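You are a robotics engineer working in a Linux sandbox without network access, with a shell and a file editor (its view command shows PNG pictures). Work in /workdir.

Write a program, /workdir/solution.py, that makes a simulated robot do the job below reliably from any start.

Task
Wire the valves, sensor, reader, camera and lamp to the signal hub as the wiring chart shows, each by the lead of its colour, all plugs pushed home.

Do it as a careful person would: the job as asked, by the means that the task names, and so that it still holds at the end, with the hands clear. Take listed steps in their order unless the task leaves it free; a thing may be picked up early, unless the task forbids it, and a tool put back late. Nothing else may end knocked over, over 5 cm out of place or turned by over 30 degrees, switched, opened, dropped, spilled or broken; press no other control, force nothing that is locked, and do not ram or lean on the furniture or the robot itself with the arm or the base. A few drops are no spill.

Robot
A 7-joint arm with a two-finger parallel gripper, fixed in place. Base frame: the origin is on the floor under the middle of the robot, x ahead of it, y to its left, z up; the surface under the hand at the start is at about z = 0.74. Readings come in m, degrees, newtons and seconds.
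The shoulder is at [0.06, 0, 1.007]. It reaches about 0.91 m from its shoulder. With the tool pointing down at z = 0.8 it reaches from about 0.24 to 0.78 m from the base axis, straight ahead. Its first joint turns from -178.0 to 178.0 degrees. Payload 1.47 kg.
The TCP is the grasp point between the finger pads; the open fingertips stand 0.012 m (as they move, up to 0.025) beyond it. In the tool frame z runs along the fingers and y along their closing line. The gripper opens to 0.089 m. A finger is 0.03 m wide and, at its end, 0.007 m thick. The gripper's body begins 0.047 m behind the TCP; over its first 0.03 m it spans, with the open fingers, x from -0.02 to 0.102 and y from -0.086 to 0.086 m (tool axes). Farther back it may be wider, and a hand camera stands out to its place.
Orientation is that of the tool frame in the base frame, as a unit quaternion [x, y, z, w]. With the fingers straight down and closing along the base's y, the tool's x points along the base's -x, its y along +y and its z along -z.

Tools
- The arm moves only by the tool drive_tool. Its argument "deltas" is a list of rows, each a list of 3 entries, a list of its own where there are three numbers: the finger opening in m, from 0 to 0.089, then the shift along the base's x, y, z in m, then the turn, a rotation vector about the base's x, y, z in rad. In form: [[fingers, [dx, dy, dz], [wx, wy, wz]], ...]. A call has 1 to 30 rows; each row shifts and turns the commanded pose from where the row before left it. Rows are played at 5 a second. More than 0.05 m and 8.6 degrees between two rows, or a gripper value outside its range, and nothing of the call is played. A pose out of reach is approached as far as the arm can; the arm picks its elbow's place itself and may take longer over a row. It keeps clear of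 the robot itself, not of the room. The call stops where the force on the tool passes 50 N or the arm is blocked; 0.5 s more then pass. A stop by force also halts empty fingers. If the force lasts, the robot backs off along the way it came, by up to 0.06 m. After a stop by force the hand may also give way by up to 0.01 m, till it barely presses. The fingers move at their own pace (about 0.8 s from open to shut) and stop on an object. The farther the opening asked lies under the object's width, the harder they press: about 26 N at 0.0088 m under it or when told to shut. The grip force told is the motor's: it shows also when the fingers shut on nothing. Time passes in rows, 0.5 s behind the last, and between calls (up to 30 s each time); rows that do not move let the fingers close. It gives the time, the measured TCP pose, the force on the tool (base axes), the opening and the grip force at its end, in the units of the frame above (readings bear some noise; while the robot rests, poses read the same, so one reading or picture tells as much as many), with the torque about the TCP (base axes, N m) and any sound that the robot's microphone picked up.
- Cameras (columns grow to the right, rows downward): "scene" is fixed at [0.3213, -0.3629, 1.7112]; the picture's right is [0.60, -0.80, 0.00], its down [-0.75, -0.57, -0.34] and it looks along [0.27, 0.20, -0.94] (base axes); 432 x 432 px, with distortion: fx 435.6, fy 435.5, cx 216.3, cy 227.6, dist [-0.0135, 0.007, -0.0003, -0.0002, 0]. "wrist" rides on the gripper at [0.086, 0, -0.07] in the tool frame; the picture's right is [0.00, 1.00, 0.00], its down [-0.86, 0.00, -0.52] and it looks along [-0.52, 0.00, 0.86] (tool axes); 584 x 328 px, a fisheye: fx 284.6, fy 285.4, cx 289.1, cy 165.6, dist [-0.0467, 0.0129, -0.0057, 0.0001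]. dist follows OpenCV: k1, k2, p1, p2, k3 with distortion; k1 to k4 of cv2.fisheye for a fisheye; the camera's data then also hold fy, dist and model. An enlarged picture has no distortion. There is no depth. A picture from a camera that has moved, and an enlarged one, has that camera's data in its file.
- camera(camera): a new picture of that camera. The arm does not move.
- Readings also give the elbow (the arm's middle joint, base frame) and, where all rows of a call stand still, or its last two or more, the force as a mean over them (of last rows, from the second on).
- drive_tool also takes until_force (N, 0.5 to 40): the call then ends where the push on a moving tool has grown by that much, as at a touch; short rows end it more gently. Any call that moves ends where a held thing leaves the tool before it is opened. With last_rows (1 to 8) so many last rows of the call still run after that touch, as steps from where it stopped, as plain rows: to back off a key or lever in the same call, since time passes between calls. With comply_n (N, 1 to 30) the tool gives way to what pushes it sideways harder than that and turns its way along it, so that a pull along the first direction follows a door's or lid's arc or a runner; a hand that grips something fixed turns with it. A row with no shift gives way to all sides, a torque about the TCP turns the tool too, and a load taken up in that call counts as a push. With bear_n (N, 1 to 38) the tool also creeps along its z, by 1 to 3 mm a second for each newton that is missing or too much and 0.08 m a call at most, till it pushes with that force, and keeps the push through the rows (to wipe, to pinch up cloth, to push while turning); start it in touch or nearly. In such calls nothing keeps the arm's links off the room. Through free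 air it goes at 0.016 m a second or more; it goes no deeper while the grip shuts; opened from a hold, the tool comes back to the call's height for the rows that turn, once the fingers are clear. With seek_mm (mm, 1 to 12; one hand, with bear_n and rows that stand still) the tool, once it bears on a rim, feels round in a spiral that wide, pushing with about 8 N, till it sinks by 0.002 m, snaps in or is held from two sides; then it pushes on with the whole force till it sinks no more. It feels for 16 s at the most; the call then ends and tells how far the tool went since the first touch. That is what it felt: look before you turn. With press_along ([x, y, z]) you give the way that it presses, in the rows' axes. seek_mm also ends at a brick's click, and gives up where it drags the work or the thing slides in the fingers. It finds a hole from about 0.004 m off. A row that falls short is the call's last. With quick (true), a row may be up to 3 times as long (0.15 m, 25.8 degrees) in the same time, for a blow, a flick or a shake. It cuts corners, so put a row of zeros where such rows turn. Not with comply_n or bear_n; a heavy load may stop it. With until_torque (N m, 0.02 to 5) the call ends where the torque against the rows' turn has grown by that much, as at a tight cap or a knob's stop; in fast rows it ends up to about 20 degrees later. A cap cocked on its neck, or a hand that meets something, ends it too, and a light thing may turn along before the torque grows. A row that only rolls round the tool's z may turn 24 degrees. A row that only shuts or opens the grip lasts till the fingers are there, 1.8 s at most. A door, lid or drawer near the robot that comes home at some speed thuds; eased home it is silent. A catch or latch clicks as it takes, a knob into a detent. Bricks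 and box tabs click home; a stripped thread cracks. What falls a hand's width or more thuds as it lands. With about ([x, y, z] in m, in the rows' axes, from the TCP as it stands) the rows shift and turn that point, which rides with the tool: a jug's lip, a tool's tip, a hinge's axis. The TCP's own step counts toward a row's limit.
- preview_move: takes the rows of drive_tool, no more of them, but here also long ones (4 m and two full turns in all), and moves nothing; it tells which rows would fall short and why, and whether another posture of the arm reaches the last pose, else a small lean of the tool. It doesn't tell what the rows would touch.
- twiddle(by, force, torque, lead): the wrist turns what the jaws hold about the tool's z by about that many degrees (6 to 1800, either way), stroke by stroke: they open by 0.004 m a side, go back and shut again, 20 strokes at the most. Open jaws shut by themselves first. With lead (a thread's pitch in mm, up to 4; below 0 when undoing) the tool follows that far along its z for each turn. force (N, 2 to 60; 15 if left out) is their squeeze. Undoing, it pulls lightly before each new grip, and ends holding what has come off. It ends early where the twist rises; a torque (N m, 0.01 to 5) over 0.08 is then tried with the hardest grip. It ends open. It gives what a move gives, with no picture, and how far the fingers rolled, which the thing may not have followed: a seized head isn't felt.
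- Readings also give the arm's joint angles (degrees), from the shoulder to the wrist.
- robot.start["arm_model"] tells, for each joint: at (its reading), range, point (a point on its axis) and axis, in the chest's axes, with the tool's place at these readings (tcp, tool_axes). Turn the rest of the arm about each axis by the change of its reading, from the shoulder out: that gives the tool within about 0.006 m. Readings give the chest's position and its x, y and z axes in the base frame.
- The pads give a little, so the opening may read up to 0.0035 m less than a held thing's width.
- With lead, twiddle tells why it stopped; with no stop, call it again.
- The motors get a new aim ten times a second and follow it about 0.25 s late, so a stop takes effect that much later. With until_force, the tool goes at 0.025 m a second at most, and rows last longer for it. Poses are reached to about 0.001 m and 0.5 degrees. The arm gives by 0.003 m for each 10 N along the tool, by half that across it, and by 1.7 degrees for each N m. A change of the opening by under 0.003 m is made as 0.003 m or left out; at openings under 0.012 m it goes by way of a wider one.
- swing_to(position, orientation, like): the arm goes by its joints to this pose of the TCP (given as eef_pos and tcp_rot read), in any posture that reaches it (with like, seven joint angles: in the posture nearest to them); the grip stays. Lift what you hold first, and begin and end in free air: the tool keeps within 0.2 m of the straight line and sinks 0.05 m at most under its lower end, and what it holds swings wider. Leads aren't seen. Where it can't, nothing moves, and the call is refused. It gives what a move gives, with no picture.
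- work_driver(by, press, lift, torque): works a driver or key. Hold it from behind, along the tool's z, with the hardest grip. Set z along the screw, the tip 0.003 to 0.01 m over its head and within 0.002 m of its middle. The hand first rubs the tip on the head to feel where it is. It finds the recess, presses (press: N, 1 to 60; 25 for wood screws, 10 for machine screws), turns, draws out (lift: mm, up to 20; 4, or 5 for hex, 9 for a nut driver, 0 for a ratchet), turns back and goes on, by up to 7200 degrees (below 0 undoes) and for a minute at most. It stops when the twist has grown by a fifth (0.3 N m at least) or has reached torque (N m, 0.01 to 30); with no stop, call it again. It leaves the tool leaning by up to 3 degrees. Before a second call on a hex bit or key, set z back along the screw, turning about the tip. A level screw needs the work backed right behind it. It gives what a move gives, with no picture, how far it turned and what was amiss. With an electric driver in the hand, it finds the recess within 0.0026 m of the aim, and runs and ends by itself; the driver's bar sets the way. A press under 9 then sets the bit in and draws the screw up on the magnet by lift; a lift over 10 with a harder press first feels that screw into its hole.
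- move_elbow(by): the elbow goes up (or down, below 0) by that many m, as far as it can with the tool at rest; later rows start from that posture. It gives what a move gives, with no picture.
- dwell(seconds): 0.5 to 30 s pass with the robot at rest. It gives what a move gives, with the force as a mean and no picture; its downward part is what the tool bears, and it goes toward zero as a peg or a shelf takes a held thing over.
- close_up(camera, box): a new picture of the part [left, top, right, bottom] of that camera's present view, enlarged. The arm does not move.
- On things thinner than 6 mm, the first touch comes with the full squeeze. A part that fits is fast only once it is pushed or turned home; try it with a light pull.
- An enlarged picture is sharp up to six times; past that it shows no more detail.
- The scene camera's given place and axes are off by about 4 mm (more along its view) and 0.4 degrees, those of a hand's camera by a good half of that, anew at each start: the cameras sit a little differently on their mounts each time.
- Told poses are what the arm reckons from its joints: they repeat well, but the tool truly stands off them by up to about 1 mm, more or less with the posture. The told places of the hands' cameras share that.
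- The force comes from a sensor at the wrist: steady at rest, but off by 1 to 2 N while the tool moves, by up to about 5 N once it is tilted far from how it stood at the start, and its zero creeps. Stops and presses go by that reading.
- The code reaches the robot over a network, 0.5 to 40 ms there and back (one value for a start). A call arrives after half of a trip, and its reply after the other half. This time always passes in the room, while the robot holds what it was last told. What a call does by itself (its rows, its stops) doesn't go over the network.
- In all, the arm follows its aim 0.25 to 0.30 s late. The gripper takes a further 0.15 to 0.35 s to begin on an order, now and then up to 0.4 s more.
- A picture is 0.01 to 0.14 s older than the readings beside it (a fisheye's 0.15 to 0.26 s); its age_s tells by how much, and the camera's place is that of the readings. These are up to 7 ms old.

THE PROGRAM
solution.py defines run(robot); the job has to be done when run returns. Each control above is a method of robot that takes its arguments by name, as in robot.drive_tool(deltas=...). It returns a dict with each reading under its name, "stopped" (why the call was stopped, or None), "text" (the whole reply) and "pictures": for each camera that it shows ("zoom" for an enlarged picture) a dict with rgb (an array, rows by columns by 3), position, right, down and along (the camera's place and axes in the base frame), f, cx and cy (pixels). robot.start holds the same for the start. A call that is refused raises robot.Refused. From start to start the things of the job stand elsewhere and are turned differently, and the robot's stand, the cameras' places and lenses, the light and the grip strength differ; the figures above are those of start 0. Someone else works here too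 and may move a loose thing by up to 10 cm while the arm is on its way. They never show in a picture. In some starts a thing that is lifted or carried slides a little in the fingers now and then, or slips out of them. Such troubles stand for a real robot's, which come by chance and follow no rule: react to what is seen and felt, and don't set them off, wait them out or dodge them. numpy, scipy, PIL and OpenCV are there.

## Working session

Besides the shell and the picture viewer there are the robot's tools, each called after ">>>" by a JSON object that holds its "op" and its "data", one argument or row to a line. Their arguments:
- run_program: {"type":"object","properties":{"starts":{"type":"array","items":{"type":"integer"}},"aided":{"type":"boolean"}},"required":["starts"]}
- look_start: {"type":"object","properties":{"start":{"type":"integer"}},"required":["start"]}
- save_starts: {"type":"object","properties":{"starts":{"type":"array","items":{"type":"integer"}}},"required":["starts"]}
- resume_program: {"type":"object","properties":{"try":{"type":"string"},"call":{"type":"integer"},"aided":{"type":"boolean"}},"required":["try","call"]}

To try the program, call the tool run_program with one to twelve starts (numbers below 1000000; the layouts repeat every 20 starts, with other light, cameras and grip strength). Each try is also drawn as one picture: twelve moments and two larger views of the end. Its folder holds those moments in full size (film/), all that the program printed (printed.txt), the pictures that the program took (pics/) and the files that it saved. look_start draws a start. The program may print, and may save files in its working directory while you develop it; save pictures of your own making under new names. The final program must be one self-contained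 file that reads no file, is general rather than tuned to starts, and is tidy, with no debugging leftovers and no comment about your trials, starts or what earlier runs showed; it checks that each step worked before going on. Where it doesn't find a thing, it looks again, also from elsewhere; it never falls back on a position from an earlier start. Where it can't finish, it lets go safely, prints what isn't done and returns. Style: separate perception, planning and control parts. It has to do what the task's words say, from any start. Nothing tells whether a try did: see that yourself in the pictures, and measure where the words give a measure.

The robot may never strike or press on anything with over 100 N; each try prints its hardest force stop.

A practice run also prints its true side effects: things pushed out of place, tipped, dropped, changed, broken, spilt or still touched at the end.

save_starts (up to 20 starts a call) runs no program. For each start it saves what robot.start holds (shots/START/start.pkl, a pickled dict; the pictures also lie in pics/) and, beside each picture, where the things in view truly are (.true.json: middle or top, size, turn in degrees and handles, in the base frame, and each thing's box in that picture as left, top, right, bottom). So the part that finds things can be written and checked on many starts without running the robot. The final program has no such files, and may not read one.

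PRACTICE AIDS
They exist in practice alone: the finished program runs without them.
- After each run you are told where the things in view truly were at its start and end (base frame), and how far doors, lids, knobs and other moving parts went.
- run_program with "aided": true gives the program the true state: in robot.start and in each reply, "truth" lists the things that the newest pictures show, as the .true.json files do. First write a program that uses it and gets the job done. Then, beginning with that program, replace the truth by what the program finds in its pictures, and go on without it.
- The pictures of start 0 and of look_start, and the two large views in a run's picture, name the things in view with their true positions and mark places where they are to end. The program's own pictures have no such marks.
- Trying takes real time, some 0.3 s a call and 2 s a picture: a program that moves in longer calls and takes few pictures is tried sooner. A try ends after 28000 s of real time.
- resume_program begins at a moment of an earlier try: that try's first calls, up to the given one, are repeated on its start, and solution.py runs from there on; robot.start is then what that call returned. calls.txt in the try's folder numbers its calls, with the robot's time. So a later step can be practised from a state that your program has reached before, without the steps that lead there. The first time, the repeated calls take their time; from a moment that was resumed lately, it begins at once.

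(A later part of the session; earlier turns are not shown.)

>>> {"op": "run_program", "data": {
  "starts": [0,4],
  "aided": true
}}

```text
start 0: the program ran to its end; ended at 95 s after 25 calls; force stops 0; side effects: none; picture: runs/023_start0/film.png
truly, at the start (base frame, m): red lead middle [0.487, 0.058, 0.743]; red plug middle [0.596, 0.048, 0.747], turned -107.0 degrees; red plug middle [0.602, 0.024, 0.747], turned -101.0 degrees; blue lead middle [0.542, 0.125, 0.743]; blue plug middle [0.653, 0.168, 0.747], turned -82.0 degrees; blue plug middle [0.66, 0.116, 0.747], turned -82.0 degrees; yellow lead middle [0.527, -0.035, 0.743]; yellow plug middle [0.646, -0.015, 0.747], turned -93.0 degrees; yellow plug middle [0.643, -0.067, 0.747], turned -93.0 degrees; black lead middle [0.498, -0.149, 0.743]; black plug middle [0.61, -0.108, 0.747], turned -82.0 degrees; black plug middle [0.616, -0.159, 0.747], turned -82.0 degrees; green lead middle [0.54, -0.42, 0.743]; green plug middle [0.645, -0.365, 0.747], turned -75.0 degrees; green plug middle [0.658, -0.415, 0.747], turned -75.0 degrees; purple lead middle [0.472, -0.25, 0.743]
truly, at the end (base frame, m): red lead middle [0.487, 0.058, 0.743]; red plug middle [0.596, 0.048, 0.747], turned -107.0 degrees; red plug middle [0.602, 0.024, 0.747], turned -101.0 degrees; blue lead middle [0.542, 0.125, 0.743]; blue plug middle [0.653, 0.168, 0.747], turned -82.0 degrees; blue plug middle [0.66, 0.116, 0.747], turned -82.0 degrees; yellow lead middle [0.527, -0.035, 0.743]; yellow plug middle [0.646, -0.015, 0.747], turned -93.0 degrees; yellow plug middle [0.643, -0.067, 0.747], turned -93.0 degrees; black lead middle [0.498, -0.149, 0.743]; black plug middle [0.61, -0.108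, 0.747], turned -82.0 degrees; black plug middle [0.616, -0.159, 0.747], turned -82.0 degrees; green lead middle [0.54, -0.42, 0.743]; green plug middle [0.645, -0.365, 0.747], turned -75.0 degrees; green plug middle [0.658, -0.415, 0.747], turned -75.0 degrees; purple lead middle [0.472, -0.25, 0.743]
F[0.1 0.1 0. ] o88.7 j[ -18   17   20  100   -6   63 -176] 
    #19 drive_tool 30 {} 6.2s t=70.1 (611.4,0.2,940.1 y159.9 p-0.1 r-0.5) F[ 0.  -0.2 -0.1] o88.7 j[  3  17  -3 100   2  63  19] 
    #20 drive_tool 24 {} 4.4s t=75.5 (611.4,0.1,940.9 y-0.2 p0.1 r-0.3) F[-0.3 -0.1  0. ] o88.7 j[ 20  18 -22 100   7  64 176] 
    #21 drive_tool 10 {} 2.1s t=78.0 (623.7,-300.8,889.3 y0.2 p-5.0 r-0.0) F[-0.09 -0.41 -0.12] o88.7 j[-10  36 -26  84  20  60 140] 
    #22 drive_tool 10 {} 1.8s t=80.8 (610.1,0.5,940.0 y-0.3 p-0.2 r0.0) F[-0.2 -0.1 -0.1] o88.7 j[ 20  18 -22 101   7  63 175] 
    #23 drive_tool 30 {} 4.1s t=87.3 (610.4,0.1,939.7 y-159.7 p0.0 r0.0) F[-0.2  0.   0.1] o88.7 j[ -1  17   2 100   0  63 -20] 
    #24 drive_tool 24 {} 3.3s t=92.7 (610.6,-0.1,940.0 y0.3 p-0.1 r-0.0) F[-0.2  0.   0.1] o88.7 j[ -18   18   20  100   -7   63 -176] 
    #25 drive_tool 10 {} 1.9s t=95.2 (624.6,300.0,889.4 y0.0 p-4.9 r-0.1) F[ 0.07  0.4  -0.15] o88.7 j[  11   36   24   84  -19   60 -140] 
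                                                                                                                                                                                                                                                                                                                                                                                                                                                                                                                                                                                                                                                                                                                                                                                                                                                                                                                                                                                                                                                                                                                                                                                                                                                                                                                                                                                                                                                                                                                                                            
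END 71 s real

start 4: the program ran to its end; ended at 109 s after 27 calls; force stops 0; side effects: none; picture: runs/023_start4/film.png
truly, at the start (base frame, m): red lead middle [0.527, -0.026, 0.744]; red plug middle [0.634, 0.025, 0.747], turned -74.0 degrees; red plug middle [0.643, -0.018, 0.747], turned -76.0 degrees; blue lead middle [0.475, 0.089, 0.743]; blue plug middle [0.584, 0.136, 0.747], turned -79.0 degrees; blue plug middle [0.594, 0.085, 0.747], turned -79.0 degrees; yellow lead middle [0.521, -0.087, 0.744]; yellow plug middle [0.637, -0.069, 0.747], turned -93.0 degrees; yellow plug middle [0.64, -0.117, 0.747], turned -92.0 degrees; black lead middle [0.513, -0.22, 0.743]; black plug middle [0.615, -0.159, 0.747], turned -72.0 degrees; black plug middle [0.631, -0.208, 0.747], turned -72.0 degrees; green lead middle [0.513, -0.414, 0.743]; green plug middle [0.624, -0.372, 0.747], turned -82.0 degrees; green plug middle [0.631, -0.424, 0.747], turned -82.0 degrees; purple lead middle [0.505, -0.322, 0.743]
truly, at the end (base frame, m): red lead middle [0.527, -0.026, 0.744]; red plug middle [0.634, 0.025, 0.747], turned -74.0 degrees; red plug middle [0.643, -0.018, 0.747], turned -76.0 degrees; blue lead middle [0.475, 0.089, 0.743]; blue plug middle [0.584, 0.136, 0.747], turned -79.0 degrees; blue plug middle [0.594, 0.085, 0.747], turned -79.0 degrees; yellow lead middle [0.521, -0.087, 0.744]; yellow plug middle [0.637, -0.069, 0.747], turned -93.0 degrees; yellow plug middle [0.64, -0.117, 0.747], turned -92.0 degrees; black lead middle [0.513, -0.22, 0.743]; black plug middle [0.615, -0.159, 0.747], turned -72.0 degrees; black plug middle [0.631, -0.208, 0.747], turned -72.0 degrees; green lead middle [0.513, -0.414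, 0.743]; green plug middle [0.624, -0.372, 0.747], turned -82.0 degrees; green plug middle [0.631, -0.424, 0.747], turned -82.0 degrees; purple lead middle [0.505, -0.322, 0.743]
.1) F[ 0.3 -0.1  0.4] o88.9 j[ 20  17 -23 101   8  63 175] 
    #21 drive_tool 30 {} 3.6s t=82.3 (610.1,0.0,940.1 y-159.6 p0.1 r0.1) F[0. 0. 0.] o88.9 j[  0  16   0 101   0  63 -20] 
    #22 drive_tool 24 {} 3.3s t=87.7 (609.8,0.6,940.4 y0.5 p0.1 r-0.1) F[0.1 0.  0. ] o88.9 j[ -17   17   19  100   -6   64 -176] 
    #23 drive_tool 10 {} 1.9s t=90.2 (624.6,300.9,889.4 y-0.1 p-4.8 r0.2) F[ 0.11  0.22 -0.01] o88.9 j[  11   36   24   84  -18   60 -141] 
    #24 drive_tool 10 {} 2.0s t=93.5 (609.8,1.5,939.7 y0.2 p-0.1 r-0.1) F[-0.2 -0.1  0.1] o88.9 j[ -17   17   20  100   -6   63 -176] 
    #25 drive_tool 30 {} 4.3s t=100.9 (610.1,-1.5,939.6 y159.9 p-0.2 r0.2) F[-0.3  0.   0.1] o88.9 j[  3  17  -3 100   1  63  19] 
    #26 drive_tool 24 {} 3.8s t=106.2 (609.9,-1.1,939.8 y-0.3 p0.1 r-0.1) F[ 0.  -0.1 -0.2] o88.9 j[ 19  18 -22 100   7  64 175] 
    #27 drive_tool 10 {} 2.0s t=108.8 (624.4,-298.9,889.3 y-0.1 p-5.0 r0.0) F[-0.02 -0.53 -0.05] o88.9 j[-10  36 -25  84  20  60 140] 
                                                                                                                                                                                                                                                                                                                                                                                                                                                                                                                                                                                                                                                                                                                                                                                                                                                                                                                                                                                                                                                                                                                                                                                                                                                                                   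                                                                                                                                                                                                                                                                         
END 80 s real
```

```bash
cd /workdir; cat runs/023_start0/printed.txt runs/023_start4/printed.txt | sed -E "s/\{.*\}//; s/F\[[^]]*\]//" | cut -c1-250 | grep -v "^ *$"
```

```text
    #1 drive_tool 4  1.5s t=1.5 (439.7,-0.5,1030.3 y-0.1 p-20.4 r-0.1)  o88.7 j[  62  -56  -45  141  -49   70 -141] 
    #2 swing_to 0  3.1s t=5.0 (531.7,0.1,978.6 y180.0 p0.1 r0.0)  o88.7 j[ 47   0 -47 115   0  65   0] 
    #3 swing_to 0  2.5s t=8.2 (440.3,0.4,1030.4 y0.3 p-19.9 r-0.2)  o88.7 j[  92   80 -132  138   68   97  127] 
    #4 drive_tool 6  1.2s t=10.0 (610.2,-0.7,939.3 y-0.5 p0.1 r0.1)  o88.7 j[  58   71 -101   95   70   99  140] 
    #5 drive_tool 10  1.7s t=12.5 (624.0,-300.8,890.4 y0.2 p-5.4 r-0.0)  o88.7 j[ 18  73 -90  80  78  90 117] 
    #6 drive_tool 10  2.2s t=15.1 (609.9,0.0,939.3 y-0.2 p-0.0 r-0.3)  o88.7 j[  58   73 -102   95   71  100  140] 
    #7 drive_tool 30  3.9s t=21.6 (610.1,0.6,939.3 y-159.9 p0.2 r0.0)  o88.7 j[ 60  51 -85  97  52  82 -52] 
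    #8 drive_tool 24  4.6s t=27.8 (610.3,0.4,939.1 y0.3 p0.2 r0.3)  o88.7 j[ -20   18   23  100   -7   64 -175] 
    #9 drive_tool 10  2.5s t=31.1 (624.3,299.2,890.2 y0.1 p-4.9 r-0.1)  o88.7 j[   9   36   26   84  -20   60 -140] 
    #10 drive_tool 10  1.6s t=33.6 (610.3,1.4,939.5 y0.3 p-0.0 r0.1)  o88.7 j[ -20   18   22  100   -7   63 -175] 
    #11 drive_tool 30  4.3s t=40.1 (610.2,-2.1,939.6 y159.5 p-0.0 r-0.1)  o88.7 j[  1  16  -1 101   0  63  20] 
    #12 drive_tool 24  4.4s t=45.5 (610.4,-1.6,940.3 y-0.6 p-0.2 r-0.2)  o88.7 j[ 18  17 -20 101   6  63 176] 
    #13 drive_tool 5  1.6s t=47.1 (624.4,-100.9,889.2 y0.1 p-4.7 r-0.2)  o88.7 j[ 11  22 -24 104  13  51 161] 
    #14 drive_tool 5  1.1s t=48.6 (609.8,0.5,939.3 y-0.3 p0.2 r0.3)  o88.7 j[ 20  18 -22 100   8  64 175] 
    #15 drive_tool 30  3.6s t=55.1 (610.5,1.0,940.5 y-159.9 p-0.2 r0.2)  o88.7 j[ -1  17   1 100  -1  63 -20] 
    #16 drive_tool 24  3.4s t=60.5 (610.0,0.4,940.0 y0.5 p-0.5 r-0.1)  o88.7 j[ -18   17   20  101   -6   63 -176] 
    #17 drive_tool 5  1.9s t=62.0 (624.8,99.7,889.5 y-0.2 p-4.8 r0.0)  o88.7 j[  -9   22   22  104  -12   51 -162] 
    #18 drive_tool 5  1.6s t=63.6 (609.0,0.3,940.2 y0.2 p0.1 r0.3)  o88.7 j[ -18   17   20  100   -6   63 -176] 
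    #19 drive_tool 30  6.2s t=70.1 (611.4,0.2,940.1 y159.9 p-0.1 r-0.5)  o88.7 j[  3  17  -3 100   2  63  19] 
    #20 drive_tool 24  4.4s t=75.5 (611.4,0.1,940.9 y-0.2 p0.1 r-0.3)  o88.7 j[ 20  18 -22 100   7  64 176] 
    #21 drive_tool 10  2.1s t=78.0 (623.7,-300.8,889.3 y0.2 p-5.0 r-0.0)  o88.7 j[-10  36 -26  84  20  60 140] 
    #22 drive_tool 10  1.8s t=80.8 (610.1,0.5,940.0 y-0.3 p-0.2 r0.0)  o88.7 j[ 20  18 -22 101   7  63 175] 
    #23 drive_tool 30  4.1s t=87.3 (610.4,0.1,939.7 y-159.7 p0.0 r0.0)  o88.7 j[ -1  17   2 100   0  63 -20] 
    #24 drive_tool 24  3.3s t=92.7 (610.6,-0.1,940.0 y0.3 p-0.1 r-0.0)  o88.7 j[ -18   18   20  100   -7   63 -176] 
    #25 drive_tool 10  1.9s t=95.2 (624.6,300.0,889.4 y0.0 p-4.9 r-0.1)  o88.7 j[  11   36   24   84  -19   60 -140] 
END 71 s real
    #1 drive_tool 9  2.1s t=2.4 (439.0,0.1,1029.7 y0.3 p-19.8 r-0.2)  o88.9 j[  22  -37  -19  144  -16   53 -167] 
    #2 swing_to 0  3.5s t=6.4 (531.6,-0.3,978.2 y179.9 p-0.1 r-0.1)  o88.9 j[ 16   0 -16 115   0  65   0] 
    #3 swing_to 0  3.5s t=9.8 (440.2,0.7,1029.7 y-0.1 p-20.1 r0.1)  o88.9 j[  91   81 -132  138   68   97  127] 
    #4 drive_tool 6  1.5s t=11.5 (610.4,0.0,940.5 y-0.0 p0.5 r-0.1)  o88.9 j[  58   72 -101   94   70   99  140] 
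    #5 drive_tool 30  5.5s t=18.1 (610.0,-0.4,940.3 y-159.6 p-0.5 r-0.1)  o88.9 j[ 59  50 -84  96  50  81 -52] 
    #6 drive_tool 24  4.0s t=23.5 (610.8,-0.1,941.0 y0.5 p-0.3 r-0.2)  o88.9 j[ -21   18   23  101   -8   63 -175] 
    #7 drive_tool 10  2.0s t=26.0 (623.2,300.6,888.8 y-0.1 p-5.2 r0.3)  o88.9 j[   9   36   26   84  -20   59 -140] 
    #8 drive_tool 10  1.6s t=28.6 (610.9,-0.1,940.6 y0.3 p-0.0 r0.1)  o88.9 j[ -20   18   23  100   -8   64 -175] 
    #9 drive_tool 30  4.2s t=35.1 (609.1,-0.8,940.5 y159.5 p0.3 r-0.3)  o88.9 j[  0  16   0 101   0  62  20] 
    #10 drive_tool 24  5.2s t=40.5 (608.7,-1.7,940.4 y-1.0 p0.1 r-0.3)  o88.9 j[ 21  18 -24 100   7  64 176] 
    #11 drive_tool 10  2.0s t=43.0 (625.1,-297.9,889.0 y0.5 p-4.7 r0.1)  o88.9 j[ -9  37 -26  84  21  60 139] 
    #12 drive_tool 10  1.5s t=45.6 (609.7,-1.3,940.5 y-0.3 p-0.2 r-0.1)  o88.9 j[ 20  18 -23 101   8  63 175] 
    #13 drive_tool 30  4.2s t=52.1 (609.7,0.7,939.9 y-159.7 p-0.2 r0.2)  o88.9 j[  0  16   0 100   0  63 -20] 
    #14 drive_tool 24  3.9s t=57.5 (609.7,1.0,940.2 y0.3 p0.0 r-0.1)  o88.9 j[ -20   18   22  100   -8   63 -175] 
    #15 drive_tool 5  1.9s t=59.0 (624.1,101.8,889.7 y0.1 p-5.0 r0.5)  o88.9 j[ -11   22   24  105  -12   51 -162] 
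    #16 drive_tool 5  1.5s t=60.6 (609.8,0.7,939.3 y0.3 p-0.1 r-0.0)  o88.9 j[ -20   18   22  101   -7   63 -175] 
    #17 drive_tool 30  4.2s t=67.2 (610.2,-0.3,939.9 y159.6 p-0.1 r-0.3)  o88.9 j[  1  16  -1 101   1  63  20] 
    #18 drive_tool 24  3.9s t=72.7 (610.4,-0.6,940.4 y-0.7 p0.2 r-0.0)  o88.9 j[ 20  18 -23 100   8  64 175] 
    #19 drive_tool 5  2.1s t=74.2 (624.5,-98.9,888.9 y0.1 p-4.8 r-0.2)  o88.9 j[ 12  22 -25 104  13  51 161] 
    #20 drive_tool 5  1.1s t=75.8 (609.6,-0.2,940.8 y-0.2 p-0.5 r0.1)  o88.9 j[ 20  17 -23 101   8  63 175] 
    #21 drive_tool 30  3.6s t=82.3 (610.1,0.0,940.1 y-159.6 p0.1 r0.1)  o88.9 j[  0  16   0 101   0  63 -20] 
    #22 drive_tool 24  3.3s t=87.7 (609.8,0.6,940.4 y0.5 p0.1 r-0.1)  o88.9 j[ -17   17   19  100   -6   64 -176] 
    #23 drive_tool 10  1.9s t=90.2 (624.6,300.9,889.4 y-0.1 p-4.8 r0.2)  o88.9 j[  11   36   24   84  -18   60 -141] 
    #24 drive_tool 10  2.0s t=93.5 (609.8,1.5,939.7 y0.2 p-0.1 r-0.1)  o88.9 j[ -17   17   20  100   -6   63 -176] 
    #25 drive_tool 30  4.3s t=100.9 (610.1,-1.5,939.6 y159.9 p-0.2 r0.2)  o88.9 j[  3  17  -3 100   1  63  19] 
    #26 drive_tool 24  3.8s t=106.2 (609.9,-1.1,939.8 y-0.3 p0.1 r-0.1)  o88.9 j[ 19  18 -22 100   7  64 175] 
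    #27 drive_tool 10  2.0s t=108.8 (624.4,-298.9,889.3 y-0.1 p-5.0 r0.0)  o88.9 j[-10  36 -25  84  20  60 140] 
END 80 s real
```

```bash
cd /workdir && ls && cat build.sh && wc -l src/*.py && cat src/60_hand.py
```

```text
build.sh
dev
pics
runs
shots
solution.py
src
src_v1
src_v2
src_v3
src_v4
src_v5
src_v6
src_v7
start0
#!/bin/bash
cd /workdir; cat src/*.py > solution.py
if [ "$1" != final ]; then cat dev/tail.py >> solution.py; fi
if [ -n "$2" ]; then cat "$2" >> solution.py; fi
python -c "import ast;ast.parse(open('solution.py').read())" && wc -l solution.py
  288 src/00_head.py
  107 src/10_view.py
  151 src/20_rail.py
   99 src/30_chart.py
  274 src/40_plugs.py
  233 src/50_plan.py
  226 src/55_order.py
  169 src/60_hand.py
  155 src/62_look.py
  183 src/65_handle.py
  199 src/70_job.py
 2084 total
# ======================================================================================
# Control: the hand
# ======================================================================================

SHUT = 0.0
STILL = ([0.0] * 3, [0.0] * 3)
REST_PLACE = (0.44, 0.0, 1.03)
UPRIGHT_PLACE = (0.5316, 0.0, 0.9787)
TURNING_PLACE = (0.61, 0.0, 0.94)


class OutOfReach(Trouble):
    """The arm stopped short of a pose."""


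class Hand:
    """The arm, the gripper and the camera on it."""

    def __init__(self, robot):
        self.robot = robot
        self.calibration = Calibration()
        self.opening = WIDE_OPEN
        self.posture = None
        self.sounds = []
        self.read(robot.start)
        self.wide = self.view_of(robot.start["pictures"]["wrist"])
        self.mount = invert(self.told) @ self.wide.told

    def read(self, reading):
        """Take in the readings after a move."""
        chest = frame(reading["chest position"], np.transpose(reading["chest axes"]))
        self.reading = reading
        self.told = frame(reading["eef_pos"], Rotation.from_quat(reading["tcp_rot"]).as_matrix())
        self.twists = joint_twists(self.robot.start["arm_model"], chest, reading["joint angles"])

    @property
    def pose(self):
        return self.calibration.tool(self.told, self.twists)

    @property
    def force(self):
        return np.array(self.reading.get("mean force", self.reading["force"]), float)

    @property
    def joints(self):
        return self.reading["joint angles"]

    @property
    def width(self):
        return self.reading["opening"]

    def call(self, control, **arguments):
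        """Use one of the robot's controls, and keep what was heard meanwhile."""
        try:
            reply = getattr(self.robot, control)(**arguments)
        except self.robot.Refused as refusal:
            raise Trouble(f"the robot refused: {refusal}") from refusal
        self.sounds += [line for line in reply["text"].splitlines() if line.startswith("heard")]
        return reply

    def heard(self, sound):
        return any(sound in line for line in self.sounds)

    def forget(self, sound):
        self.sounds = [line.replace(sound, "") for line in self.sounds]

    def drive(self, steps, **options):
        """Play rows of a shift and a turn. False where the robot stopped them early."""
        rows = [[float(self.opening), list(map(float, move)), list(map(float, spin))] for move, spin in steps]
        for first in range(0, len(rows), 30):
            self.read(self.call("drive_tool", deltas=rows[first:first + 30], **options))
            if "out of reach" in self.reading["text"]:
                self.posture = None
                raise OutOfReach("a pose is out of reach")
            if self.reading["stopped"]:
                return False
        return True

    def steps(self, waypoints, stride, swivel):
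        steps = []
        for start, end in zip((self.pose, *waypoints), waypoints):
            move, spin = end[:3, 3] - start[:3, 3], rotation_between(start, end)
            count = int(max(np.linalg.norm(move) / stride, np.degrees(np.linalg.norm(spin)) / swivel)) + 1
            steps += [(move / count, spin / count)] * count
        return steps

    def move(self, *waypoints, stride=0.04, rest=1):
        """Go through free air."""
        if not self.drive(self.steps(waypoints, stride, 7.0) + [STILL] * rest):
            raise Trouble(f"the arm was stopped: {self.reading['stopped']}")

    def feel(self, *waypoints, force, stride=0.005):
        """Go slowly until the way ends or something resists. True where the way was free."""
        return self.drive(self.steps(waypoints, stride, 3.0), until_force=force)

    def slide(self, held, target):
        """Shift, without turning, until something held is at a place. The joints then keep their
        direction, and their play does not show."""
        self.move(frame(target[:3, 3] - (self.pose @ held)[:3, 3]) @ self.pose, stride=0.005)

    def set_fingers(self, opening):
        self.opening = opening
        self.drive([STILL] * 3)

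    def rise_to(self, tool):
        """Go up and back from the rail, and on to a pose high over the table."""
        away = frame((-0.04 * (self.pose[0, 3] > 0.52), 0.0, max(0.92 - self.pose[2, 3], 0.0)))
        self.move(away @ self.pose, tool, rest=0)

    def retire(self):
        self.rise_to(frame(REST_PLACE) @ leaning(20))

    def swing(self, tool, like):
        self.read(self.call("swing_to", position=tool[:3, 3].tolist(), like=list(map(float, like)),
                            orientation=Rotation.from_matrix(tool[:3, :3]).as_quat().tolist()))
        if self.reading["stopped"]:
            raise Trouble(f"the arm was stopped: {self.reading['stopped']}")

    def unfold(self):
        """Swing the upper arm through the upright to where the first joint has room for the whole table."""
        with contextlib.suppress(OutOfReach):
            self.retire()
        spin = (self.joints[0] - self.joints[2]) / 2
        self.swing(level(UPRIGHT_PLACE, 180) @ leaning(0), (spin, 0, -spin, 115, 0, 65, 0))
        self.swing(frame(REST_PLACE) @ leaning(20), ELBOW_LEFT if spin > 0 else ELBOW_RIGHT)

    def take_posture(self, posture):
        """Bring the elbow to one side. It goes over when the hand makes a full turn on the spot."""
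        if posture is self.posture:
            return
        if self.joints[1] < 0:
            self.unfold()
        self.posture = None
        self.rise_to(frame(TURNING_PLACE) @ leaning(0))
        if self.joints[6] * posture[6] < 0:
            yaws = -np.sign(posture[6]) * np.array([120, 240, 360])
            self.move(*(level(TURNING_PLACE, yaw) @ leaning(0) for yaw in yaws), rest=0)
        self.posture = posture

    def travel(self, tool):
        """Go to a pose with empty fingers, over the top of the plugs and cords, and come to rest for a picture.
        For that it will do to come near."""
        self.take_posture(choose_posture([tool], self.posture))
        try:
            self.move(tool, rest=2)
        except OutOfReach:
            self.drive([STILL] * 2)

    def viewpoint(self, point, span, lean, yaw, rise=0.0):
        """The tool's pose from which a point shows span away, rise degrees above the picture's middle.
        It leans more than asked where the arm needs that."""
        sight = self.mount @ turn("x", rise) @ shift(z=span)
        return steepest(lambda lean: level(point, yaw) @ leaning(lean) @ frame(-sight[:3, 3]), lean)

    def view_of(self, picture):
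        return View(picture, self.twists, self.calibration)

    def look(self):
        return self.view_of(self.call("camera", camera="wrist")["pictures"]["wrist"])

    def look_closely(self, point, radius):
        """An enlarged picture of what lies within a radius of a point."""
        camera = self.calibration.camera(self.told @ self.mount, self.twists)
        half = int(np.clip(radius * self.wide.focal[0] / distance(camera, frame(point)), 50, 160))
        column, row = np.clip(self.wide.project(point, camera), half, self.wide.size - half).astype(int).tolist()
        box = [column - half, row - half, column + half, row + half]
        return self.view_of(self.call("close_up", camera="wrist", box=box)["pictures"]["zoom"])
```

```bash
cd /workdir && cat dev/x_swing.py && diff src_v7/60_hand.py src/60_hand.py; cat src/00_head.py
```

```text
def _run(robot):
    hand = Hand(robot)
    first = int(robot.start["joint angles"][1]) % 2
    for i in range(6):
        attempt(hand.take_posture, (ELBOW_LEFT, ELBOW_RIGHT)[(i + first) % 2])
        hand.travel(hand.viewpoint((0.68, [-.3, .3, -.1, .1][i % 4] * (1 - 2 * first), 0.75), 0.25, 5, 0))
7,8c7,9
< SWING_PLACE = (0.44, 0.0, 1.03)
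< SWING_VARIANTS = ((0.0, 0.0, 20), (0.03, 0.02, 15), (-0.03, 0.04, 25), (0.05, 0.06, 20), (0.0, 0.0, 10))
---
> REST_PLACE = (0.44, 0.0, 1.03)
> UPRIGHT_PLACE = (0.5316, 0.0, 0.9787)
> TURNING_PLACE = (0.61, 0.0, 0.94)
43a45,48
>     def joints(self):
>         return self.reading["joint angles"]
> 
>     @property
100,101c105,106
<     def retire(self):
<         """Go high over the table and well back from the rail."""
---
>     def rise_to(self, tool):
>         """Go up and back from the rail, and on to a pose high over the table."""
103c108,125
<         self.move(away @ self.pose, frame(SWING_PLACE) @ leaning(20), rest=0)
---
>         self.move(away @ self.pose, tool, rest=0)
> 
>     def retire(self):
>         self.rise_to(frame(REST_PLACE) @ leaning(20))
> 
>     def swing(self, tool, like):
>         self.read(self.call("swing_to", position=tool[:3, 3].tolist(), like=list(map(float, like)),
>                             orientation=Rotation.from_matrix(tool[:3, :3]).as_quat().tolist()))
>         if self.reading["stopped"]:
>             raise Trouble(f"the arm was stopped: {self.reading['stopped']}")
> 
>     def unfold(self):
>         """Swing the upper arm through the upright to where the first joint has room for the whole table."""
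>         with contextlib.suppress(OutOfReach):
>             self.retire()
>         spin = (self.joints[0] - self.joints[2]) / 2
>         self.swing(level(UPRIGHT_PLACE, 180) @ leaning(0), (spin, 0, -spin, 115, 0, 65, 0))
>         self.swing(frame(REST_PLACE) @ leaning(20), ELBOW_LEFT if spin > 0 else ELBOW_RIGHT)
106c128
<         """Bring the elbow to one side. The arm does not find a way from every place."""
---
>         """Bring the elbow to one side. It goes over when the hand makes a full turn on the spot."""
109,122c131,138
<         with contextlib.suppress(OutOfReach):
<             self.retire()
<         for ahead, up, lean in SWING_VARIANTS:
<             position = np.add(SWING_PLACE, (ahead, 0.0, up)).tolist()
<             orientation = Rotation.from_matrix(leaning(lean)[:3, :3]).as_quat().tolist()
<             try:
<                 self.read(self.call("swing_to", position=position, orientation=orientation, like=list(posture)))
<             except Trouble:
<                 with contextlib.suppress(OutOfReach):
<                     self.move(frame(position) @ leaning(lean), rest=0)
<             else:
<                 self.posture = posture
<                 return
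<         raise Trouble("the arm could not change its posture")
---
>         if self.joints[1] < 0:
>             self.unfold()
>         self.posture = None
>         self.rise_to(frame(TURNING_PLACE) @ leaning(0))
>         if self.joints[6] * posture[6] < 0:
>             yaws = -np.sign(posture[6]) * np.array([120, 240, 360])
>             self.move(*(level(TURNING_PLACE, yaw) @ leaning(0) for yaw in yaws), rest=0)
>         self.posture = posture
"""Wire the devices on the rail to the signal hub as the wiring chart shows.

Perception   finds the sockets, calibrates the hand camera on them, reads the chart and fits a
             model of a plug to its outline, on the table and between the fingers.
Planning     picks the order of the leads, a grip that is clear of everything, and the arm's posture.
Control      moves the hand, takes a plug and pushes it home by force.
The job at the end of the file ties the three together and checks each step.

Lengths are in metres, angles in degrees. Poses are 4 x 4 matrices. A plug's frame lies in the middle
of its body's front face and a socket's frame in the middle of its mouth; both have x along the
way in and z up.
"""
import contextlib
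import functools
import itertools
from dataclasses import dataclass, field

import cv2
import numpy as np
from scipy import ndimage
from scipy.optimize import linear_sum_assignment
from scipy.spatial.transform import Rotation
from scipy.special import ndtr

# ======================================================================================
# The parts
# ======================================================================================

TABLE_GUESS = 0.74
SOCKET_HEIGHT = 0.040
HUB_PITCH = 0.040
HUB_PLACES = (2.5 - np.arange(6)) * HUB_PITCH
HOUSING_HEIGHT = 0.082
BAND_HEIGHT = 0.0183

BODY_LENGTH = 0.032
BODY_HEIGHT = 0.015
BODY_ROUNDING = 0.003
BOOT_LENGTH = 0.011
BOOT_RADII = (0.00475, 0.00285)
PLUG_LENGTH = BODY_LENGTH + BOOT_LENGTH
CORD_RADIUS = 0.002
CORD_LEG = 0.17
SAME_PLUG = 0.013

FINGER_REACH = 0.0245
FINGER_HALF_WIDTH = 0.015
WIDE_OPEN = 0.089

HUES = {"red": 357.0, "yellow": 48.0, "green": 138.0, "blue": 221.0, "purple": 268.0}
COLOURS = (*HUES, "black")


@dataclass(frozen=True)
class PlugKind:
    """A kind of plug: the mouth of its socket, the width of its body, the length of its tip."""
    mouth: tuple
    width: float
    tip: float
    keyed: bool


PLUG_KINDS = (
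    PlugKind((0.0065, 0.0065), 0.015, 0.0095, False),
    PlugKind((0.0045, 0.0045), 0.015, 0.0140, False),
    PlugKind((0.0134, 0.0057), 0.019, 0.0090, True),
    PlugKind((0.0131, 0.0092), 0.019, 0.0130, True),
)


@dataclass(eq=False)
class Socket:
    """A socket: whether a plug is in it, whether that was seen to be home, and what it has taken to fill it."""
    pose: np.ndarray
    kind: PlugKind
    name: str = "a socket"
    filled: bool = False
    home: bool = False
    setbacks: int = 0
    tows: int = 0
    unplugs: int = 0
    grips: list = field(default_factory=list)

    def gap(self, plug):
        """How far a plug stands out."""
        return -(invert(self.pose) @ plug)[0, 3]


@dataclass(eq=False)
class Lead:
    """A row of the chart, and where its loose plugs were last seen. Its sockets are listed from left to right.
    beneath holds the colours of the cords that it lay on at first, leap how far it is to go to get across them."""
    colour: str
    sockets: list
    last_seen: list = field(default_factory=list)
    beneath: set = field(default_factory=set)
    leap: float = 0.0

    @property
    def kind(self):
        return self.sockets[0].kind

    @property
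    def open_sockets(self):
        return [socket for socket in self.sockets if not socket.filled]

    @property
    def missing(self):
        return max(len(self.open_sockets) - len(self.last_seen), 0)

    def other_end(self, socket):
        return self.sockets[socket is self.sockets[0]]

    def nearest(self, plug):
        return min(self.last_seen, key=lambda old: apart(old, plug), default=None)

    def is_new(self, plug):
        return all(apart(old, plug) > 2 * SAME_PLUG for old in self.last_seen)

    def note(self, found):
        """Keep the loose plugs that were just seen, each in place of the nearest that was seen before."""
        def offset(old):
            return min((apart(old, new) for new in found), default=np.inf)

        others = sorted((old for old in self.last_seen if offset(old) > SAME_PLUG), key=offset, reverse=True)
        self.last_seen = (found + others)[:len(self.open_sockets)]

    def forget(self, plug):
        self.last_seen = [old for old in self.last_seen if old is not self.nearest(plug)]


@dataclass(eq=False)
class Step:
    """A loose plug, the socket that it is meant for, and the stretch along the rail in which it should wait.
    A keyed plug may lie on its narrow side."""
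    lead: Lead
    plug: np.ndarray
    socket: Socket
    lane: tuple = (-np.inf, np.inf)
    on_side: bool = False

    @property
    def width(self):
        return BODY_HEIGHT if self.on_side else self.lead.kind.width


@dataclass
class Rail:
    """The row of housings. Its frame lies in their common front face, at the middle of the hub."""
    pose: np.ndarray
    hub: list
    devices: list

    @property
    def sockets(self):
        return self.hub + self.devices

    @property
    def table(self):
        return self.pose[2, 3] - SOCKET_HEIGHT

    @property
    def yaw(self):
        return yaw_of(self.pose)

    @property
    def ends(self):
        places = [self.along(socket.pose) for socket in self.sockets]
        return min(places) - 0.035, max(places) + 0.035

    def along(self, pose):
        """How far to the left of the hub's middle a pose lies."""
        return (invert(self.pose) @ pose)[1, 3]

    def lying(self, plug):
        """The pose of a plug that lies flat on the table under this one."""
        return level((*plug[:2, 3], self.table + BODY_HEIGHT / 2), yaw_of(plug))


class Trouble(Exception):
    """A step did not work."""


def attempt(step, *arguments):
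    """Do a step. Gives its result, or None after telling what went wrong; a fit may also fail on an odd picture."""
    try:
        return step(*arguments)
    except (Trouble, ValueError, cv2.error) as trouble:
        print(f"Setback: {trouble}.")
        return None


# ======================================================================================
# Geometry
# ======================================================================================

def frame(position=(0.0, 0.0, 0.0), rotation=np.eye(3)):
    pose = np.eye(4)
    pose[:3, :3], pose[:3, 3] = rotation, position
    return pose


def shift(x=0.0, y=0.0, z=0.0):
    return frame((x, y, z))


def turn(axis, degrees):
    return frame(rotation=Rotation.from_euler(axis, degrees, degrees=True).as_matrix())


def nudge(vector):
    """The pose of a shift and a rotation vector in radians."""
    return frame(vector[:3], cv2.Rodrigues(np.array(vector[3:], float))[0])


def invert(pose):
    return frame(-pose[:3, :3].T @ pose[:3, 3], pose[:3, :3].T)


def apply(pose, points):
    return np.asarray(points, float) @ pose[:3, :3].T + pose[:3, 3]


def rotation_between(start, end):
    """The rotation vector, in base axes and radians, that turns one pose into the other."""
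    return Rotation.from_matrix(end[:3, :3] @ start[:3, :3].T).as_rotvec()


def distance(a, b):
    return float(np.linalg.norm(a[:3, 3] - b[:3, 3]))


def apart(plug, other):
    """The distance between the middles of two plugs' bodies."""
    return distance(plug @ shift(-BODY_LENGTH / 2), other @ shift(-BODY_LENGTH / 2))


def yaw_of(pose):
    return bearing(pose[:, 0])


def bearing(point):
    return float(np.degrees(np.arctan2(point[1], point[0])))


def level(position, yaw):
    return frame(position) @ turn("z", yaw)


def leaning(lean):
    """The tool in a level frame: fingers down, camera behind, the wrist leaning back."""
    return turn("y", 180.0 - lean)


def flattened(pose):
    return level(pose[:3, 3], yaw_of(pose))


def joint_twists(model, chest, angles):
    """How the hand is nudged, in the base frame, by a radian of each joint: the columns of a matrix."""
    link, twists = chest, []
    changes = np.radians(np.subtract(angles, model["at"]))
    for point, axis, change in zip(model["point"], np.array(model["axis"]), changes):
        direction = link[:3, :3] @ axis
        twists.append([*np.cross(apply(link, point), direction), *direction])
        link = link @ nudge([*point, *axis * change]) @ frame(np.negative(point))
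    return np.array(twists).T


def robust_step(values, slopes, misses, tolerance, noise, trust=1.0):
    """The step for values, each expected within 1 of zero, that makes up for the misses best.
    Misses that stay beyond the tolerance count little."""
    step = np.zeros(len(values))
    for _ in range(6):
        weights = trust / (1 + ((misses - slopes @ step) / tolerance) ** 2) / noise ** 2
        normal = slopes.T @ (slopes * weights[:, None]) + np.eye(len(values))
        step = np.linalg.solve(normal, slopes.T @ (weights * misses) - values)
    return step


def grid(*axes):
    return np.stack(np.meshgrid(*axes, indexing="ij"), -1).reshape(-1, len(axes))


def block(low, high, step):
    return grid(*[np.linspace(a, b, int(np.ceil((b - a) / step)) + 1) for a, b in zip(low, high)])
```

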